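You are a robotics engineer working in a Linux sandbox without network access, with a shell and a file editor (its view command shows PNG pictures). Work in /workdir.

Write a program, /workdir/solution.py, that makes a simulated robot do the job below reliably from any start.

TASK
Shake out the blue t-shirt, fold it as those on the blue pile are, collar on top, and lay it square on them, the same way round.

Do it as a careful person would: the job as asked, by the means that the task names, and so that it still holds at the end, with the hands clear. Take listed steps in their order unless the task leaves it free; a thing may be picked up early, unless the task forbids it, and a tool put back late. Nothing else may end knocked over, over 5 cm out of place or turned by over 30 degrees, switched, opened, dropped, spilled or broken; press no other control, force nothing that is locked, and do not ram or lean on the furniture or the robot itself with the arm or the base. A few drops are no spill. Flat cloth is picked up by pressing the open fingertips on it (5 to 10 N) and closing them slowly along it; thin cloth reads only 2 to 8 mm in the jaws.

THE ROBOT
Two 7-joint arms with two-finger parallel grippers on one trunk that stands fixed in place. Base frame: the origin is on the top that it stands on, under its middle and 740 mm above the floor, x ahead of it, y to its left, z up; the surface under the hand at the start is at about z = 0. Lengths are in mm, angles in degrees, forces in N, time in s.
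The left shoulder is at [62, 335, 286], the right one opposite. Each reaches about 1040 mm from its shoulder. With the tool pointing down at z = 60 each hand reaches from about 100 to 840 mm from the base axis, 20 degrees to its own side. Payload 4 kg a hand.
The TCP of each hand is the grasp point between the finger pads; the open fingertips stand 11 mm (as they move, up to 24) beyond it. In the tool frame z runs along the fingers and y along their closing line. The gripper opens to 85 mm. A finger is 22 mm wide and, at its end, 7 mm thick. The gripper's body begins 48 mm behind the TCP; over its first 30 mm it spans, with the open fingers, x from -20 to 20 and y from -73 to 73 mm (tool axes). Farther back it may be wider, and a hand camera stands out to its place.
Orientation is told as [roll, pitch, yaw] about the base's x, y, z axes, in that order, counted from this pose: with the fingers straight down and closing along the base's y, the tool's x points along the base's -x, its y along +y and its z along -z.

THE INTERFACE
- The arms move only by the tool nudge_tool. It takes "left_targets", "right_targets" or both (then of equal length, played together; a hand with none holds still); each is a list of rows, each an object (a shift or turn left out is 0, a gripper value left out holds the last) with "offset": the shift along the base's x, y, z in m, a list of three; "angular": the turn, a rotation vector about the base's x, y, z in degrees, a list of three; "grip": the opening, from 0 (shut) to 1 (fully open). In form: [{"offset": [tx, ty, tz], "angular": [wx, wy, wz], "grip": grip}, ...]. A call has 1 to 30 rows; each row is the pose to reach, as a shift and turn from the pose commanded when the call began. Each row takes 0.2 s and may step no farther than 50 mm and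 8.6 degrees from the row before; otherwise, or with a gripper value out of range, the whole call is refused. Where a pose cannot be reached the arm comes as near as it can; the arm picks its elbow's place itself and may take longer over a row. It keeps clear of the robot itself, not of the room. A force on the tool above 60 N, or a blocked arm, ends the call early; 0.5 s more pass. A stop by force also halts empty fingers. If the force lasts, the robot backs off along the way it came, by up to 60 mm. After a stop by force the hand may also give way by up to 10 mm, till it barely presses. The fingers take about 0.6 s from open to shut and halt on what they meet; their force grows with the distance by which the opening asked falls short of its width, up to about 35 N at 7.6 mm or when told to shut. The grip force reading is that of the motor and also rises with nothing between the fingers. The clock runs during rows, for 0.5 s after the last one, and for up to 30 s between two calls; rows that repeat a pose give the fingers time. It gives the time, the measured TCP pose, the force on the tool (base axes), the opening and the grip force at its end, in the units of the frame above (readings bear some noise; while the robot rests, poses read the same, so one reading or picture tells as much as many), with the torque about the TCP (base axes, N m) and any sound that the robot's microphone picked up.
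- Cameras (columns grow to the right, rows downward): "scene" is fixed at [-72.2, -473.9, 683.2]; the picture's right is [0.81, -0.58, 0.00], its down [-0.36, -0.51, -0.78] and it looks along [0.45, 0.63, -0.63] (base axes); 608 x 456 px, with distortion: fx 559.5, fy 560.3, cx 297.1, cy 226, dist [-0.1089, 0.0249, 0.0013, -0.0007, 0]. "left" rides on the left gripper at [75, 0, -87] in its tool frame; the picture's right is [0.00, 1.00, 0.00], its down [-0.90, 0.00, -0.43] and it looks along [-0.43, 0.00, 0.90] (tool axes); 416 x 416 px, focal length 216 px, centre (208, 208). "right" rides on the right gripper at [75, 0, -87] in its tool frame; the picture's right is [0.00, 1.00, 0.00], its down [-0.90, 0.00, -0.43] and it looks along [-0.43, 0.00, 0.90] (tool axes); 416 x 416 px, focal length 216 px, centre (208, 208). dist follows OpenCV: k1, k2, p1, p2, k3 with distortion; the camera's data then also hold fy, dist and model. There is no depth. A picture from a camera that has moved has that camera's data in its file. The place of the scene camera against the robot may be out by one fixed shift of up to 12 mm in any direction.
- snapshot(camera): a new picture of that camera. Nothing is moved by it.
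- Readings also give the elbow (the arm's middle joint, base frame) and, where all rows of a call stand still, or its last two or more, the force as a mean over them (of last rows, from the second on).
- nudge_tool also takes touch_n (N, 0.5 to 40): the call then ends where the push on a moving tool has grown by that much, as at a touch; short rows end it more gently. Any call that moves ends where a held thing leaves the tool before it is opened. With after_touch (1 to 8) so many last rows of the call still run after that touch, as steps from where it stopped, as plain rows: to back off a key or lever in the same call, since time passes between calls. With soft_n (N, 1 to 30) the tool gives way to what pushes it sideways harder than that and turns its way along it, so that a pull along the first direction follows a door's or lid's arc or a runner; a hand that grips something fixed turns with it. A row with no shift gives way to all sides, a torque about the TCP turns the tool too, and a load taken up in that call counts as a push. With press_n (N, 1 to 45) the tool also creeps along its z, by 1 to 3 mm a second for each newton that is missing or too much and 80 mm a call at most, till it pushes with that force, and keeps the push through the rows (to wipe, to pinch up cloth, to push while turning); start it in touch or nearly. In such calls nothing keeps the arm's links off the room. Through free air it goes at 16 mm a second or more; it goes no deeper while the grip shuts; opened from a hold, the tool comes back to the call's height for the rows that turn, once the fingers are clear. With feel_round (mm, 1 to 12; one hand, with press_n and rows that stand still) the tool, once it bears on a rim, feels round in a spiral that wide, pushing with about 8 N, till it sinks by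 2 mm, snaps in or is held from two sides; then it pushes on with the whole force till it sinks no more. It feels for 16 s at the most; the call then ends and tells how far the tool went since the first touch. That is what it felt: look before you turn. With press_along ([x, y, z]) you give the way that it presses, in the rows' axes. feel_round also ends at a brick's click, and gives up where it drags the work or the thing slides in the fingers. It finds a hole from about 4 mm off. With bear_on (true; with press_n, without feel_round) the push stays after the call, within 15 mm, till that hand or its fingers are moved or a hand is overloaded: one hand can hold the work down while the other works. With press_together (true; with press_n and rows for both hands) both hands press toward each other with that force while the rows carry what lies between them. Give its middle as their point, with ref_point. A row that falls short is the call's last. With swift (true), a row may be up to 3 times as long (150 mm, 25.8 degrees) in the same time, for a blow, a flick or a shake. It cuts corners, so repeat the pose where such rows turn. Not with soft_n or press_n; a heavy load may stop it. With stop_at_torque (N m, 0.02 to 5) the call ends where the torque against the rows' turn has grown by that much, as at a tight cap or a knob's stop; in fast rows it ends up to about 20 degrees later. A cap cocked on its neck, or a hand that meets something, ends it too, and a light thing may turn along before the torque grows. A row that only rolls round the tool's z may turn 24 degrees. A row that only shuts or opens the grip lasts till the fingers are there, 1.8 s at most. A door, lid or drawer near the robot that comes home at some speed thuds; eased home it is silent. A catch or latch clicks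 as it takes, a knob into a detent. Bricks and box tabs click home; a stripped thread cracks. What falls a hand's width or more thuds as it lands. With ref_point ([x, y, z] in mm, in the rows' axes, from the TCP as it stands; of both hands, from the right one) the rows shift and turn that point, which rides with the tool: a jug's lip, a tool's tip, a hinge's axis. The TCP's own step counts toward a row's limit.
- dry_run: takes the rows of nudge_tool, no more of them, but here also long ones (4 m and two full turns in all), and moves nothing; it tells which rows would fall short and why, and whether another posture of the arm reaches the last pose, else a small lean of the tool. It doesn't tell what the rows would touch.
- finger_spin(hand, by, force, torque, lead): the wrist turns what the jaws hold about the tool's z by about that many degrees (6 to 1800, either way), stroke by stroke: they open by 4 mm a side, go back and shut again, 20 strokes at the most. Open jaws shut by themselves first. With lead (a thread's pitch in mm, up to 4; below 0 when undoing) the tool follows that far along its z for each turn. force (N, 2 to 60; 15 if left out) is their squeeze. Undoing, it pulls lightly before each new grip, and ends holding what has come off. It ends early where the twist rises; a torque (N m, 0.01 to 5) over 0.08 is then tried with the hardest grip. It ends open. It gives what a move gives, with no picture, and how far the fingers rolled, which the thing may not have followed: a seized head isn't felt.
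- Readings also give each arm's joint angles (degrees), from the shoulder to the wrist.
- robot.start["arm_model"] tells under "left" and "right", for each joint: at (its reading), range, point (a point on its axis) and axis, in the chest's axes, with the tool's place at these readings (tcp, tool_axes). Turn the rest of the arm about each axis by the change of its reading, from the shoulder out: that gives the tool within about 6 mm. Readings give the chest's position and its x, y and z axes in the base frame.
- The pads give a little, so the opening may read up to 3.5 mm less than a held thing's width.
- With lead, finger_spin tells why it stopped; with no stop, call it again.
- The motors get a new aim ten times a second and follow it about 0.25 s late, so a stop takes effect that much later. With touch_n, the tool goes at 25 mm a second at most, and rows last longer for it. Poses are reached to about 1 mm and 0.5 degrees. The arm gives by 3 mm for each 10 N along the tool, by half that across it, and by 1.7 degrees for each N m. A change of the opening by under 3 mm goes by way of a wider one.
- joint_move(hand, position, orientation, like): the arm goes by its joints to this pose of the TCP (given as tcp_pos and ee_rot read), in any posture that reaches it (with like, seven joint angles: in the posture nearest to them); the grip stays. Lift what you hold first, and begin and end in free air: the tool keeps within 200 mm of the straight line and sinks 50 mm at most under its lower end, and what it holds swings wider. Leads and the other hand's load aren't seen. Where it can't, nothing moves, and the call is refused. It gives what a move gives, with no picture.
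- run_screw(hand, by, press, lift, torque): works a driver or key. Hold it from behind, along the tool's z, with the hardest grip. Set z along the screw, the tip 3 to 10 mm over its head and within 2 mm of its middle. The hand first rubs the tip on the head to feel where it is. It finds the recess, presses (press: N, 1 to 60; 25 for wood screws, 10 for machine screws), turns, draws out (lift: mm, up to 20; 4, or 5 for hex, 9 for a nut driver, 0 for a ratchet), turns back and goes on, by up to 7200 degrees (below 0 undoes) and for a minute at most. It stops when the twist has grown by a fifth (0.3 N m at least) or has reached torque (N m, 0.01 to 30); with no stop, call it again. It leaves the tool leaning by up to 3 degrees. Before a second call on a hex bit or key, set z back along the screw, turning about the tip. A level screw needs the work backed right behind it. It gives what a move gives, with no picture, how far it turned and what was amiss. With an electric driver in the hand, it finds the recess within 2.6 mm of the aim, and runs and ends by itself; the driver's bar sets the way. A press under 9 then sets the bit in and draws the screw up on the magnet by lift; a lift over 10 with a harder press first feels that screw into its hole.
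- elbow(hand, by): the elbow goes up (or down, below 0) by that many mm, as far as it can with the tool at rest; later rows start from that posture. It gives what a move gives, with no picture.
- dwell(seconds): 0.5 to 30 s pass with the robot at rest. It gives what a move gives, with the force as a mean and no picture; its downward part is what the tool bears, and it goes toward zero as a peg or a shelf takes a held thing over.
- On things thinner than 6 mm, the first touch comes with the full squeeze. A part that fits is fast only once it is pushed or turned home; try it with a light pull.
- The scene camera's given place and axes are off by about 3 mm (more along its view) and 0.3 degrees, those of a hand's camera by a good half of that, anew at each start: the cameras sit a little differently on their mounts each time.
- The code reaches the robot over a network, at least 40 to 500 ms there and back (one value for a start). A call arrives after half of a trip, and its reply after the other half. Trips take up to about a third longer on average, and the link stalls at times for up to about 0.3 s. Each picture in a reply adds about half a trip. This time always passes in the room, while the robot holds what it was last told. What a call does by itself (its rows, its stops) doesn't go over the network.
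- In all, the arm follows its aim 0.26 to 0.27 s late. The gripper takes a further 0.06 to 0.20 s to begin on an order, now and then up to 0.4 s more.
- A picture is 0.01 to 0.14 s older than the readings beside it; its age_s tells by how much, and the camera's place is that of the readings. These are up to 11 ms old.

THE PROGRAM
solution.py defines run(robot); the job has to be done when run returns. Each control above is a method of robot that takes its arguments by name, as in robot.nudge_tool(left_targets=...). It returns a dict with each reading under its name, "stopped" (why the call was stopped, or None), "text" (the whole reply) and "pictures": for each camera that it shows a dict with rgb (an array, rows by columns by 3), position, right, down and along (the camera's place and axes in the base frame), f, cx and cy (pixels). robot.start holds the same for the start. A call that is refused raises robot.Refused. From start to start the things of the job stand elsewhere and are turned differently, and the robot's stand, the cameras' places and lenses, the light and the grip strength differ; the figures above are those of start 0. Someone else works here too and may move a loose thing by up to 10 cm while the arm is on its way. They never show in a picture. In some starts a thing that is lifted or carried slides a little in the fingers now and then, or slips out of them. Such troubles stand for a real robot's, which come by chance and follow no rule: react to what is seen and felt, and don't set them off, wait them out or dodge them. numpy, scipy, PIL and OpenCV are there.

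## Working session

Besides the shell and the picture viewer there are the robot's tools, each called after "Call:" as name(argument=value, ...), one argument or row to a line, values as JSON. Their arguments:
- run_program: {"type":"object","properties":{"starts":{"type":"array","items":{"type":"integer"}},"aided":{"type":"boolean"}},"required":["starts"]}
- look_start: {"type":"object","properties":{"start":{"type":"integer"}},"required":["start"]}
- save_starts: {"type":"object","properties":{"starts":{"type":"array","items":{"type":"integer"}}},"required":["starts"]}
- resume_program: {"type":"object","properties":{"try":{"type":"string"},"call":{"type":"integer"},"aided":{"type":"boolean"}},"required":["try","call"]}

Start 0 reads:
t: 0.0
left_tcp_pos: [367.8, 78.6, 328.0]
left_ee_rot: [0.0, 0.0, 0.0]
left_force: [0.7, 0.1, 0.2]
left_torque: [0.0, 0.01, -0.02]
left_opening: 85.2
left_finger_force: 0.1
left_joint angles: [24.3, 13.3, -18.9, 88.2, 4.3, 79.2, 136.4]
left_elbow: [149.3, 297.0, 695.2]
right_tcp_pos: [494.6, -301.3, 278.0]
right_ee_rot: [0.0, -0.1, 0.0]
right_force: [0.5, 0.1, 0.6]
right_torque: [-0.01, 0.0, 0.0]
right_opening: 85.0
right_finger_force: 0.0
right_joint angles: [-34.9, 31.0, -62.1, 87.6, 27.8, 78.1, 150.4]
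right_elbow: [229.7, -457.7, 647.4]
chest position: [0.1, -0.1, 285.8]
chest axes: [[1.0, 0.0, 0.0], [0.0, 1.0, 0.0], [0.0, 0.0, 1.0]]
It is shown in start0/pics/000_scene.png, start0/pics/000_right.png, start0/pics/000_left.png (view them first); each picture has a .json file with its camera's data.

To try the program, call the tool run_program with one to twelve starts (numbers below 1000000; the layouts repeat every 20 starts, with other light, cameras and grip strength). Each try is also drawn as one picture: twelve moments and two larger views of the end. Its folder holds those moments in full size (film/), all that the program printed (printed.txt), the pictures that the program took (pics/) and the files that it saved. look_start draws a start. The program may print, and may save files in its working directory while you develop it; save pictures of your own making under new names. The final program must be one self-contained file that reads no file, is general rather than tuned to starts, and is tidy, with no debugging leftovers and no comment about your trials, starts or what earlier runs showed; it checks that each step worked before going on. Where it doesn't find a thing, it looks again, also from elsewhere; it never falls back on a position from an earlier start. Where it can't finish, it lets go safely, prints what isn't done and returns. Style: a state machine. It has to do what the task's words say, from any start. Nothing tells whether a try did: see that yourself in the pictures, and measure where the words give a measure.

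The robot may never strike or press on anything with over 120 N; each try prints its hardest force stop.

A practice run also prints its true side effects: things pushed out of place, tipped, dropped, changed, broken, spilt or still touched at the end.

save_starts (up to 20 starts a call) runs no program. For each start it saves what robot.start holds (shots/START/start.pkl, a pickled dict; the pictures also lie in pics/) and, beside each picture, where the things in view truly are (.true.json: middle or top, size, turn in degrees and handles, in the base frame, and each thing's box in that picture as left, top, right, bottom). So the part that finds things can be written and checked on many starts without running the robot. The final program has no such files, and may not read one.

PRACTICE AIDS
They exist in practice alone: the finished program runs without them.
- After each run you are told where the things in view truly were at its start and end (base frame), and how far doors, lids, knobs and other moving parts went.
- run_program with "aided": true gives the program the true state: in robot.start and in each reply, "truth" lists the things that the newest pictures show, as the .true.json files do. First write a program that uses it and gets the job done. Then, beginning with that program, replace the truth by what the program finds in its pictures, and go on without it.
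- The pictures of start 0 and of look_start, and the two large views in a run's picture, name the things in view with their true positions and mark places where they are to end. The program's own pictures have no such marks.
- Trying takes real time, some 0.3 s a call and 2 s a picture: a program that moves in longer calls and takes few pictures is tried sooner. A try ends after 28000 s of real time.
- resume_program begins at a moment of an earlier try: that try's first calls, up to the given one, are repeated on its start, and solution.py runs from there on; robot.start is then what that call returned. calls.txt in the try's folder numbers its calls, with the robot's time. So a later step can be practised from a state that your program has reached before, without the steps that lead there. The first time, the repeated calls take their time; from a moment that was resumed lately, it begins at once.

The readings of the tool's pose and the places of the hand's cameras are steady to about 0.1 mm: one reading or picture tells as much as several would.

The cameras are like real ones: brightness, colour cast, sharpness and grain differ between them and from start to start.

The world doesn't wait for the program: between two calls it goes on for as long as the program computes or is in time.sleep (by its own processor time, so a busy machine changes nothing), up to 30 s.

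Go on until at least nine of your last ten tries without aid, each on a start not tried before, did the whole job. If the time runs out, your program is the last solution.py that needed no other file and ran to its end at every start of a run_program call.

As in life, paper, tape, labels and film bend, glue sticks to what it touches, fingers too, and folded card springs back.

```bash
cd /workdir; ls -laR . | head -50; cat start0/pics/*.json; nproc; python3 -V; pip list 2>/dev/null
```

```text
.:
total 16
drwxr-xr-x  4 agent agent 4096 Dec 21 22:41 .
drwxr-xr-x 22 root  root  4096 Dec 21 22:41 ..
drwxr-xr-x  2 agent agent 4096 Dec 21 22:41 pics
drwxr-xr-x  3 agent agent 4096 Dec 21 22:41 start0

./pics:
total 8
drwxr-xr-x 2 agent agent 4096 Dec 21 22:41 .
drwxr-xr-x 4 agent agent 4096 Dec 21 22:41 ..

./start0:
total 12
drwxr-xr-x 3 agent agent 4096 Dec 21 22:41 .
drwxr-xr-x 4 agent agent 4096 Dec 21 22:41 ..
drwxr-xr-x 2 agent agent 4096 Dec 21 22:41 pics

./start0/pics:
total 708
drwxr-xr-x 2 agent agent   4096 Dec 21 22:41 .
drwxr-xr-x 3 agent agent   4096 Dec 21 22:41 ..
-rw-r--r-- 1 agent agent    192 Jan  1  1970 000_left.json
-rw-r--r-- 1 agent agent 195471 Jan  1  1970 000_left.png
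-rw-r--r-- 1 agent agent    191 Jan  1  1970 000_right.json
-rw-r--r-- 1 agent agent 180947 Jan  1  1970 000_right.png
-rw-r--r-- 1 agent agent    275 Jan  1  1970 000_scene.json
-rw-r--r-- 1 agent agent 323101 Jan  1  1970 000_scene.png
{"position": [292.2, 78.4, 415.6], "right": [-0.0013, 1.0, -0.0004], "down": [0.9026, 0.0014, 0.4306], "along": [0.4306, 0.0002, -0.9026], "f": 216.4, "cx": 208.0, "cy": 208.0, "age_s": 0.109}{"position": [419.4, -300.8, 365.0], "right": [-0.0007, 1.0, -0.0003], "down": [0.9019, 0.0008, 0.4318], "along": [0.4318, 0.0, -0.9019], "f": 216.4, "cx": 208.0, "cy": 208.0, "age_s": 0.119}{"position": [-72.2, -473.9, 683.2], "right": [0.8146, -0.5801, 0.0], "down": [-0.3634, -0.5103, -0.7795], "along": [0.4521, 0.6349, -0.6264], "f": 559.5, "cx": 297.1, "cy": 226.0, "fy": 560.3, "dist": [-0.1089, 0.0249, 0.0013, -0.0007, 0], "model": "radial", "age_s": 0.113}2
Python 3.13.15
```

View /workdir/start0/pics/000_scene.png

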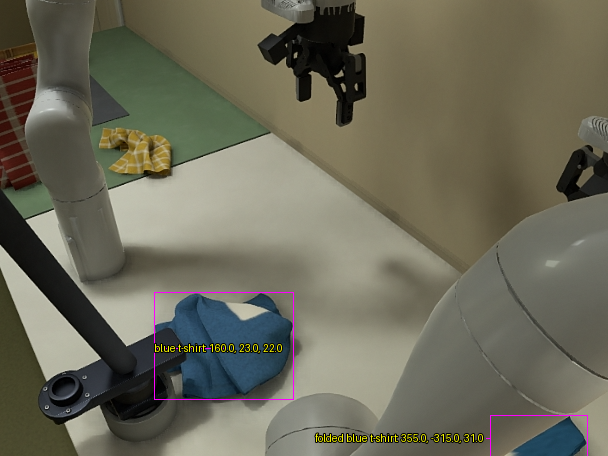

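View /workdir/start0/pics/000_right.png

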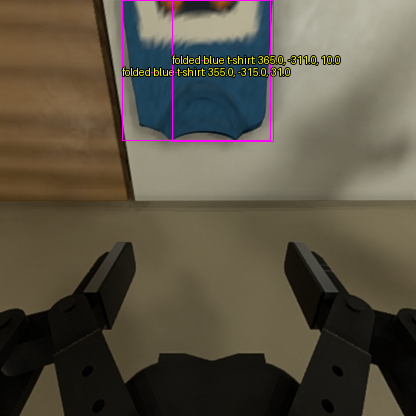

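View /workdir/start0/pics/000_left.png

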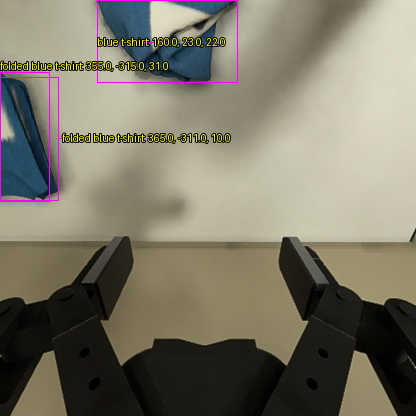

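Call:
save_starts(
  starts=[0,1,2,3,4,5,6,7,8,9,10,11,12,13,14,15,16,17,18,19],
)

```text
shots/0: start.pkl, pics/000_scene.true.json, pics/000_right.true.json, pics/000_left.true.json
shots/1: start.pkl, pics/000_scene.true.json, pics/000_right.true.json, pics/000_left.true.json
shots/2: start.pkl, pics/000_scene.true.json, pics/000_right.true.json, pics/000_left.true.json
shots/3: start.pkl, pics/000_scene.true.json, pics/000_right.true.json, pics/000_left.true.json
shots/4: start.pkl, pics/000_scene.true.json, pics/000_right.true.json, pics/000_left.true.json
shots/5: start.pkl, pics/000_scene.true.json, pics/000_right.true.json, pics/000_left.true.json
shots/6: start.pkl, pics/000_scene.true.json, pics/000_right.true.json, pics/000_left.true.json
shots/7: start.pkl, pics/000_scene.true.json, pics/000_right.true.json, pics/000_left.true.json
shots/8: start.pkl, pics/000_scene.true.json, pics/000_right.true.json, pics/000_left.true.json
shots/9: start.pkl, pics/000_scene.true.json, pics/000_right.true.json, pics/000_left.true.json
shots/10: start.pkl, pics/000_scene.true.json, pics/000_right.true.json, pics/000_left.true.json
shots/11: start.pkl, pics/000_scene.true.json, pics/000_right.true.json, pics/000_left.true.json
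shots/12: start.pkl, pics/000_scene.true.json, pics/000_right.true.json, pics/000_left.true.json
shots/13: start.pkl, pics/000_scene.true.json, pics/000_right.true.json, pics/000_left.true.json
shots/14: start.pkl, pics/000_scene.true.json, pics/000_right.true.json, pics/000_left.true.json
shots/15: start.pkl, pics/000_scene.true.json, pics/000_right.true.json, pics/000_left.true.json
shots/16: start.pkl, pics/000_scene.true.json, pics/000_right.true.json, pics/000_left.true.json
shots/17: start.pkl, pics/000_scene.true.json, pics/000_right.true.json, pics/000_left.true.json
shots/18: start.pkl, pics/000_scene.true.json, pics/000_right.true.json, pics/000_left.true.json
shots/19: start.pkl, pics/000_scene.true.json, pics/000_right.true.json, pics/000_left.true.json
```

Call:
look_start(
  start=1,
)

```text
t: 0.0
left_tcp_pos: [485.6, 244.2, 297.9]
left_ee_rot: [0.0, 0.0, 0.0]
left_force: [-0.2, 0.8, 0.6]
left_torque: [0.02, 0.0, -0.01]
left_opening: 85.3
left_finger_force: 0.0
left_joint angles: [-15.5, 22.5, -39.2, 85.5, 14.3, 77.1, 155.2]
left_elbow: [209.3, 379.9, 676.2]
right_tcp_pos: [439.2, -136.2, 303.6]
right_ee_rot: [0.0, 0.0, 0.0]
right_force: [0.4, -0.7, 1.1]
right_torque: [-0.02, -0.05, 0.0]
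right_opening: 85.1
right_finger_force: 0.1
right_joint angles: [0.3, 20.8, -38.0, 86.3, 13.0, 77.3, 140.7]
right_elbow: [207.2, -337.7, 682.3]
chest position: [0.2, -0.0, 285.8]
chest axes: [[1.0, 0.0004, 0.0], [-0.0004, 1.0, 0.0], [0.0, 0.0, 1.0]]
pictures: runs/002_start1/pics/000_scene.png, runs/002_start1/pics/000_right.png, runs/002_start1/pics/000_left.png
```

```bash
cd /workdir; cat shots/0/pics/*.true.json; echo; python3 -c "
import pickle
d=pickle.load(open('shots/0/start.pkl','rb'))
for k,v in d.items():
    if k=='pictures':
        for c,p in v.items(): print(c,{a:(b if a!='rgb' else b.shape) for a,b in p.items()})
    else: print(k,repr(v))
"
python3 -c "
import cv2,scipy,numpy;print(cv2.__version__,scipy.__version__,numpy.__version__)
import pkgutil;print([m.name for m in pkgutil.iter_modules() if 'site-packages' in str(m.module_finder) or 'dist-packages' in str(m.module_finder)])"; which gcc g++ cc; free -g
python3 - <<E
import cv2,numpy as np
for part in range(4):
    rows=[]
    for s in range(part*5,part*5+5):
        ims=[cv2.imread(f'shots/{s}/pics/000_{c}.png') for c in ('scene','left','right')]
        ims=[cv2.resize(i,(int(i.shape[1]*380/i.shape[0]),380)) for i in ims]
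        r=np.hstack(ims); cv2.putText(r,str(s),(5,25),0,1,(0,0,255),2)
        rows.append(r)
    w=max(r.shape[1] for r in rows)
    rows=[np.pad(r,((0,0),(0,w-r.shape[1]),(0,0))) for r in rows]
    cv2.imwrite(f'pics/m{part}.jpg',np.vstack(rows))
E
```

```text
{"time_s": 0.0, "things": [{"name": "blue t-shirt", "centre": [160.0, 23.0, 22.0], "corners": [[57.0, -21.0, 15.0], [187.0, -68.0, 16.0], [255.0, 80.0, 10.0], [78.0, 122.0, 5.0]], "top_z": 65.0, "box": [97, 0, 237, 82]}, {"name": "folded blue t-shirt", "centre": [355.0, -315.0, 31.0], "size": [189.0, 229.0, 21.0], "yaw": -89.0, "tilt": 0, "foot_top_z": [21.0, 42.0], "box": [0, 72, 49, 201]}, {"name": "folded blue t-shirt", "centre": [365.0, -311.0, 10.0], "size": [189.0, 229.0, 21.0], "yaw": -91.0, "tilt": 0, "foot_top_z": [-2.0, 22.0], "box": [0, 77, 58, 200]}]}{"time_s": 0.0, "things": [{"name": "blue t-shirt", "centre": [160.0, 23.0, 22.0], "corners": [[57.0, -21.0, 15.0], [187.0, -68.0, 16.0], [255.0, 80.0, 10.0], [78.0, 122.0, 5.0]], "top_z": 65.0}, {"name": "folded blue t-shirt", "centre": [355.0, -315.0, 31.0], "size": [189.0, 229.0, 21.0], "yaw": -89.0, "tilt": 0, "foot_top_z": [21.0, 42.0], "box": [122, 0, 270, 140]}, {"name": "folded blue t-shirt", "centre": [365.0, -311.0, 10.0], "size": [189.0, 229.0, 21.0], "yaw": -91.0, "tilt": 0, "foot_top_z": [-2.0, 22.0], "box": [172, 0, 273, 141]}]}{"time_s": 0.0, "things": [{"name": "blue t-shirt", "centre": [160.0, 23.0, 22.0], "corners": [[57.0, -21.0, 15.0], [187.0, -68.0, 16.0], [255.0, 80.0, 10.0], [78.0, 122.0, 5.0]], "top_z": 65.0, "box": [154, 292, 293, 399]}, {"name": "folded blue t-shirt", "centre": [355.0, -315.0, 31.0], "size": [189.0, 229.0, 21.0], "yaw": -89.0, "tilt": 0, "foot_top_z": [21.0, 42.0], "box": [490, 415, 587, 465]}, {"name": "folded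 blue t-shirt", "centre": [365.0, -311.0, 10.0], "size": [189.0, 229.0, 21.0], "yaw": -91.0, "tilt": 0, "foot_top_z": [-2.0, 22.0]}]}
stopped None
text 't: 0.0\nleft_tcp_pos: [367.8, 78.6, 328.0]\nleft_ee_rot: [0.0, 0.0, 0.0]\nleft_force: [0.7, 0.1, 0.2]\nleft_torque: [0.0, 0.01, -0.02]\nleft_opening: 85.2\nleft_finger_force: 0.1\nleft_joint angles: [24.3, 13.3, -18.9, 88.2, 4.3, 79.2, 136.4]\nleft_elbow: [149.3, 297.0, 695.2]\nright_tcp_pos: [494.6, -301.3, 278.0]\nright_ee_rot: [0.0, -0.1, 0.0]\nright_force: [0.5, 0.1, 0.6]\nright_torque: [-0.01, 0.0, 0.0]\nright_opening: 85.0\nright_finger_force: 0.0\nright_joint angles: [-34.9, 31.0, -62.1, 87.6, 27.8, 78.1, 150.4]\nright_elbow: [229.7, -457.7, 647.4]\nchest position: [0.1, -0.1, 285.8]\nchest axes: [[1.0, 0.0, 0.0], [0.0, 1.0, 0.0], [0.0, 0.0, 1.0]]'
t 0.0
left_tcp_pos [367.8, 78.6, 328.0]
left_ee_rot [0.0, 0.0, 0.0]
left_force [0.7, 0.1, 0.2]
left_torque [0.0, 0.01, -0.02]
left_opening 85.2
left_finger_force 0.1
left_joint angles [24.3, 13.3, -18.9, 88.2, 4.3, 79.2, 136.4]
left_elbow [149.3, 297.0, 695.2]
right_tcp_pos [494.6, -301.3, 278.0]
right_ee_rot [0.0, -0.1, 0.0]
right_force [0.5, 0.1, 0.6]
right_torque [-0.01, 0.0, 0.0]
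right_opening 85.0
right_finger_force 0.0
right_joint angles [-34.9, 31.0, -62.1, 87.6, 27.8, 78.1, 150.4]
right_elbow [229.7, -457.7, 647.4]
chest position [0.1, -0.1, 285.8]
chest axes [[1.0, 0.0, 0.0], [0.0, 1.0, 0.0], [0.0, 0.0, 1.0]]
scene {'position': array([ -72.2, -473.9,  683.2]), 'right': array([ 0.8146, -0.5801,  0.    ]), 'down': array([-0.3634, -0.5103, -0.7795]), 'along': array([ 0.4521,  0.6349, -0.6264]), 'f': 559.5, 'cx': 297.1, 'cy': 226.0, 'fy': 560.3, 'dist': array([-0.1089,  0.0249,  0.0013, -0.0007,  0.    ]), 'model': 'radial', 'age_s': 0.113, 'rgb': (456, 608, 3)}
right {'position': array([ 419.4, -300.8,  365. ]), 'right': array([-7.e-04,  1.e+00, -3.e-04]), 'down': array([9.019e-01, 8.000e-04, 4.318e-01]), 'along': array([ 0.4318,  0.    , -0.9019]), 'f': 216.4, 'cx': 208.0, 'cy': 208.0, 'age_s': 0.119, 'rgb': (416, 416, 3)}
left {'position': array([292.2,  78.4, 415.6]), 'right': array([-1.3e-03,  1.0e+00, -4.0e-04]), 'down': array([0.9026, 0.0014, 0.4306]), 'along': array([ 4.306e-01,  2.000e-04, -9.026e-01]), 'f': 216.4, 'cx': 208.0, 'cy': 208.0, 'age_s': 0.109, 'rgb': (416, 416, 3)}
arm_model {'left': {'at': [24.3, 13.28, -18.91, 88.23, 4.35, 79.22, 136.45], 'range': [[-175.0, 175.0], [-126.0, 126.0], [-175.0, 175.0], [2.0, 145.0], [-175.0, 175.0], [-117.0, 117.0], [-175.0, 175.0]], 'point': [[60.0, 330.0, -128.3], [62.2, 334.9, 0.0], [108.9, 320.8, 204.8], [148.6, 296.3, 410.0], [292.7, 150.5, 371.5], [368.0, 78.7, 351.7], [367.9, 78.6, 184.2]], 'axis': [[0.0, 0.0, -1.0], [0.4115, 0.9114, 0.0], [0.2093, -0.0945, 0.9733], [0.6767, 0.7325, -0.0744], [0.712, -0.6768, -0.1871], [0.689, 0.7248, 0.0], [0.0, 0.0, -1.0]], 'slides': [False, False, False, False, False, False, False], 'tcp': [367.9, 78.6, 42.2], 'tool_axes': [[-1.0, 0.0, 0.0], [0.0, 1.0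, 0.0], [0.0, 0.0, -1.0]]}, 'right': {'at': [-34.91, 31.04, -62.13, 87.6, 27.79, 78.11, 150.4], 'range': [[-175.0, 175.0], [-126.0, 126.0], [-175.0, 175.0], [2.0, 145.0], [-175.0, 175.0], [-117.0, 117.0], [-175.0, 175.0]], 'point': [[60.0, -330.0, -128.3], [56.9, -334.4, 0.0], [142.2, -401.7, 180.3], [228.9, -458.6, 363.4], [404.1, -352.8, 323.6], [494.2, -301.5, 301.9], [494.3, -301.3, 134.4]], 'axis': [[0.0, 0.0, 1.0], [0.5723, 0.82, 0.0], [-0.4229, 0.2951, -0.8568], [-0.3535, 0.8169, 0.4559], [-0.8513, -0.4829, 0.2051], [-0.4934, 0.8698, -0.0005], [-0.0011, -0.0001, 1.0]], 'slides': [False, False, False, False, False, False, False], 'tcp': [494.5, -301.3, -7.6], 'tool_axes': [[-1.0, 0.0005, -0.0011], [0.0005, 1.0, 0.0001], [0.0011, 0.0001, -1.0]]}}
4.12.0 1.16.1 2.3.5
['OpenGL', 'PIL', 'absl', 'etils', 'fsspec', 'glfw', 'importlib_resources', 'mujoco', 'numpy', 'scipy', 'typing_extensions', 'zipp']
               total        used        free      shared  buff/cache   available
Mem:               3           0           3           0           0           3
Swap:              0           0           0which: no gcc in (/usr/local/sbin:/usr/local/bin:/usr/sbin:/usr/bin:/sbin:/bin)
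which: no g++ in (/usr/local/sbin:/usr/local/bin:/usr/sbin:/usr/bin:/sbin:/bin)
which: no cc in (/usr/local/sbin:/usr/local/bin:/usr/sbin:/usr/bin:/sbin:/bin)
```

View /workdir/pics/m0.jpg

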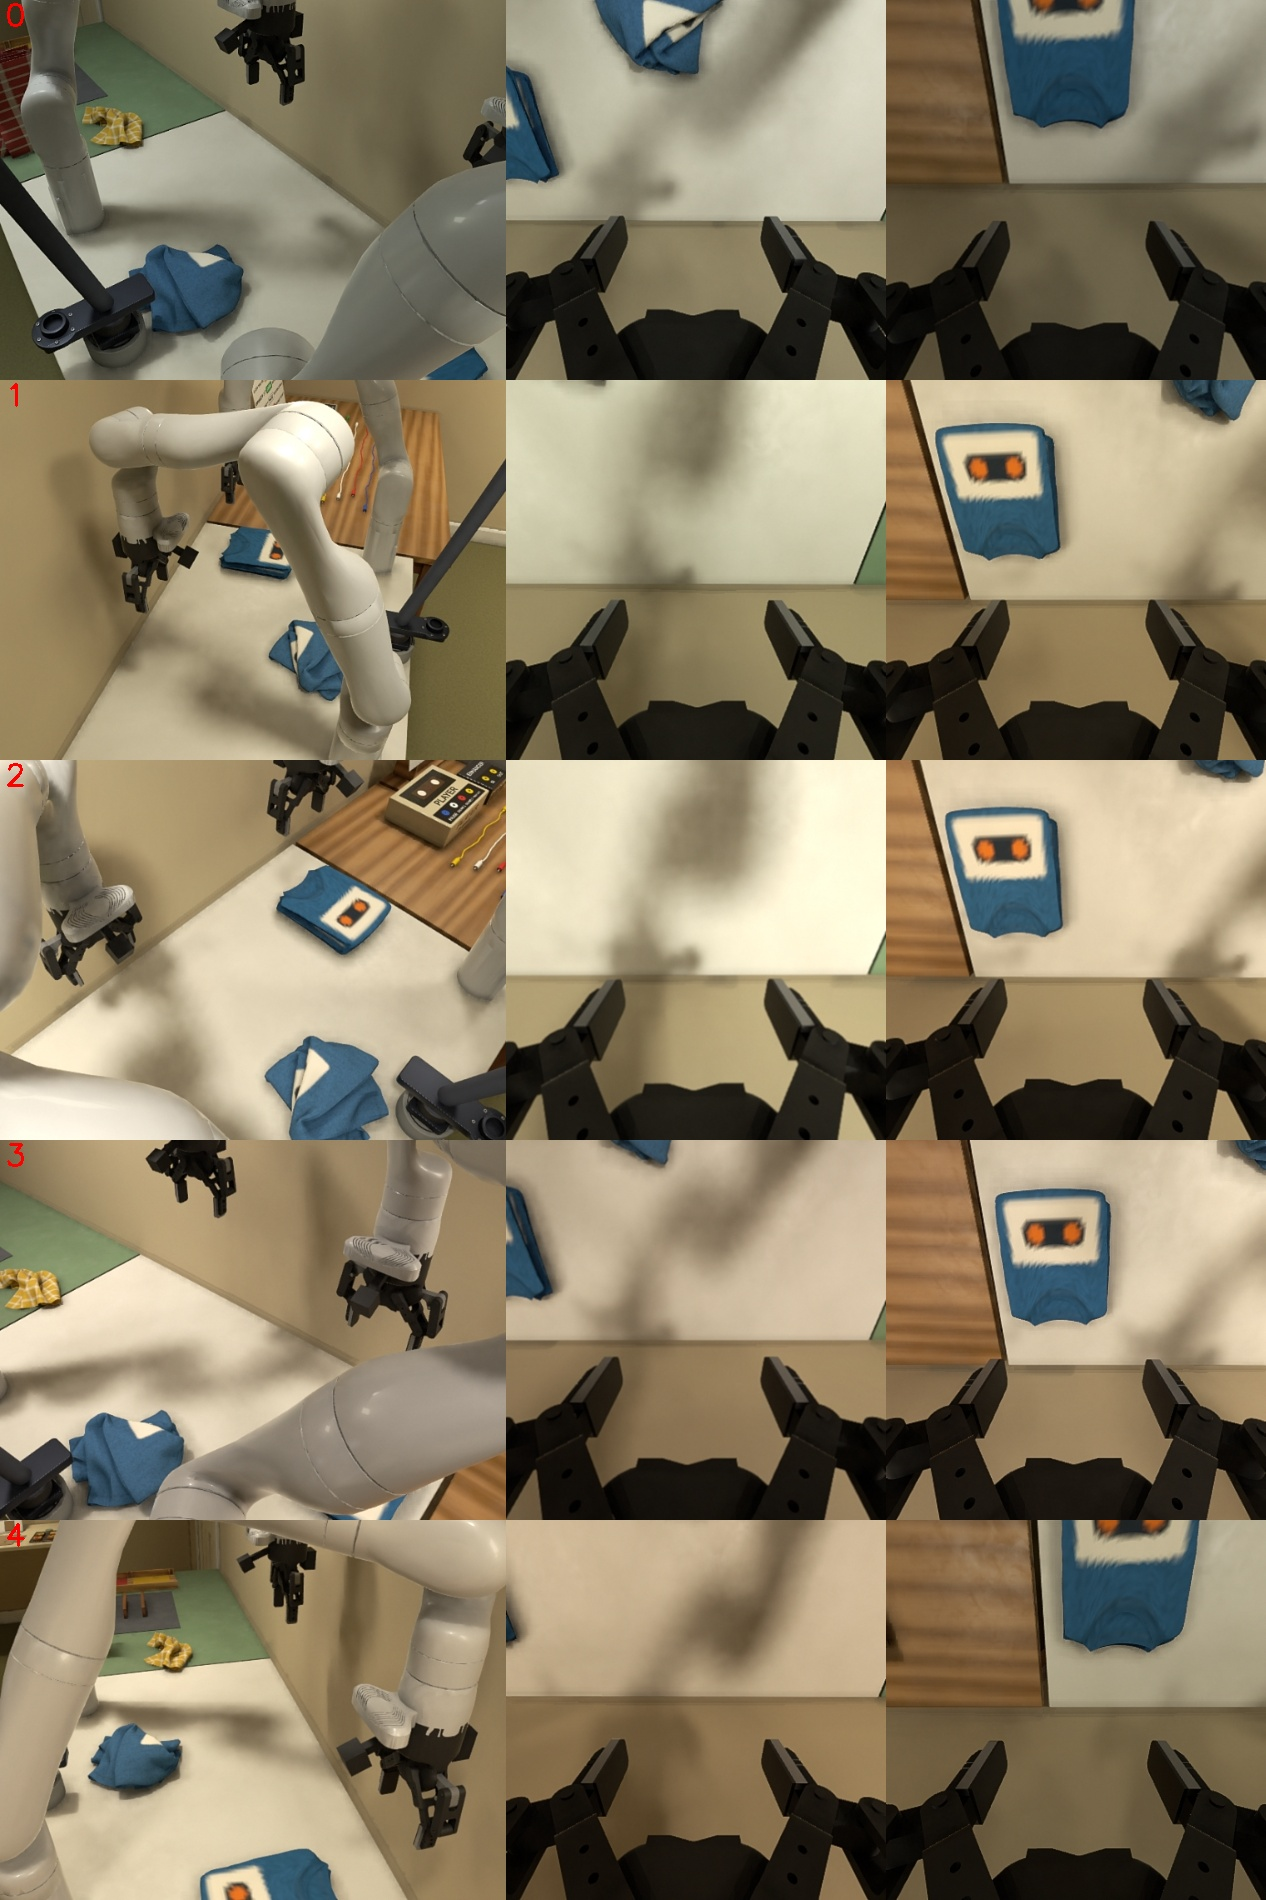

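View /workdir/pics/m1.jpg

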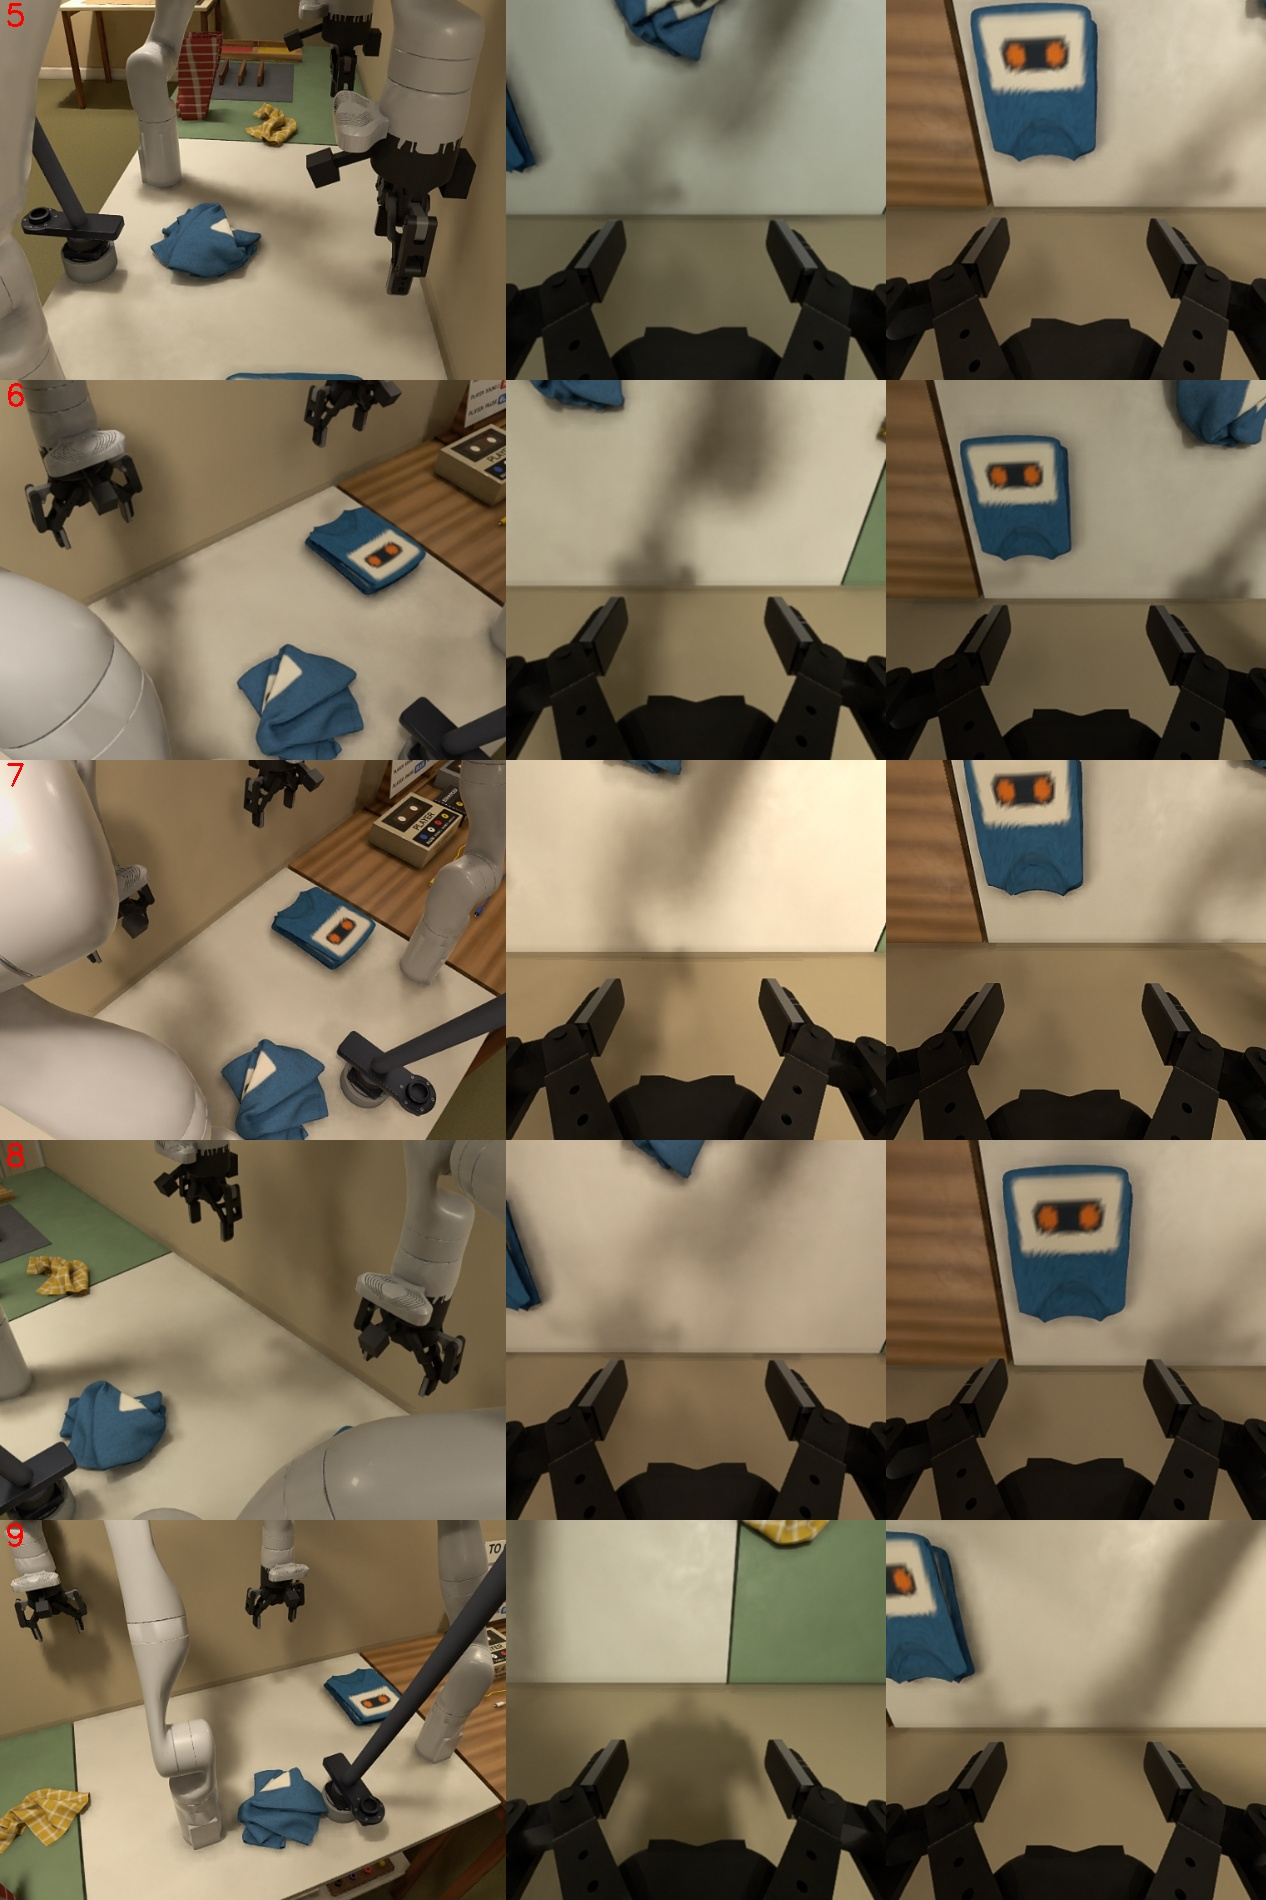

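```bash
cd /workdir; python3 - <<E
import json,pickle,numpy as np
for s in range(20):
    T={}
    for c in ('scene','left','right'):
        for t in json.load(open(f'shots/{s}/pics/000_{c}.true.json'))['things']:
            t.pop('box',None)
            T[(t['name'],tuple(t['centre']))]=t
    d=pickle.load(open(f'shots/{s}/start.pkl','rb'))
    print(s,d['left_tcp_pos'],d['right_tcp_pos'],d['chest position'],d['scene']['position'],d['left']['f'],d['arm_model']['left']['point'][0])
    for t in T.values(): print('   ',list(t.values()))
E
python3 -c "import mujoco;print(mujoco.__version__)"
```

```text
3.10.0Traceback (most recent call last):
  File "<stdin>", line 9, in <module>
KeyError: 'scene'
```

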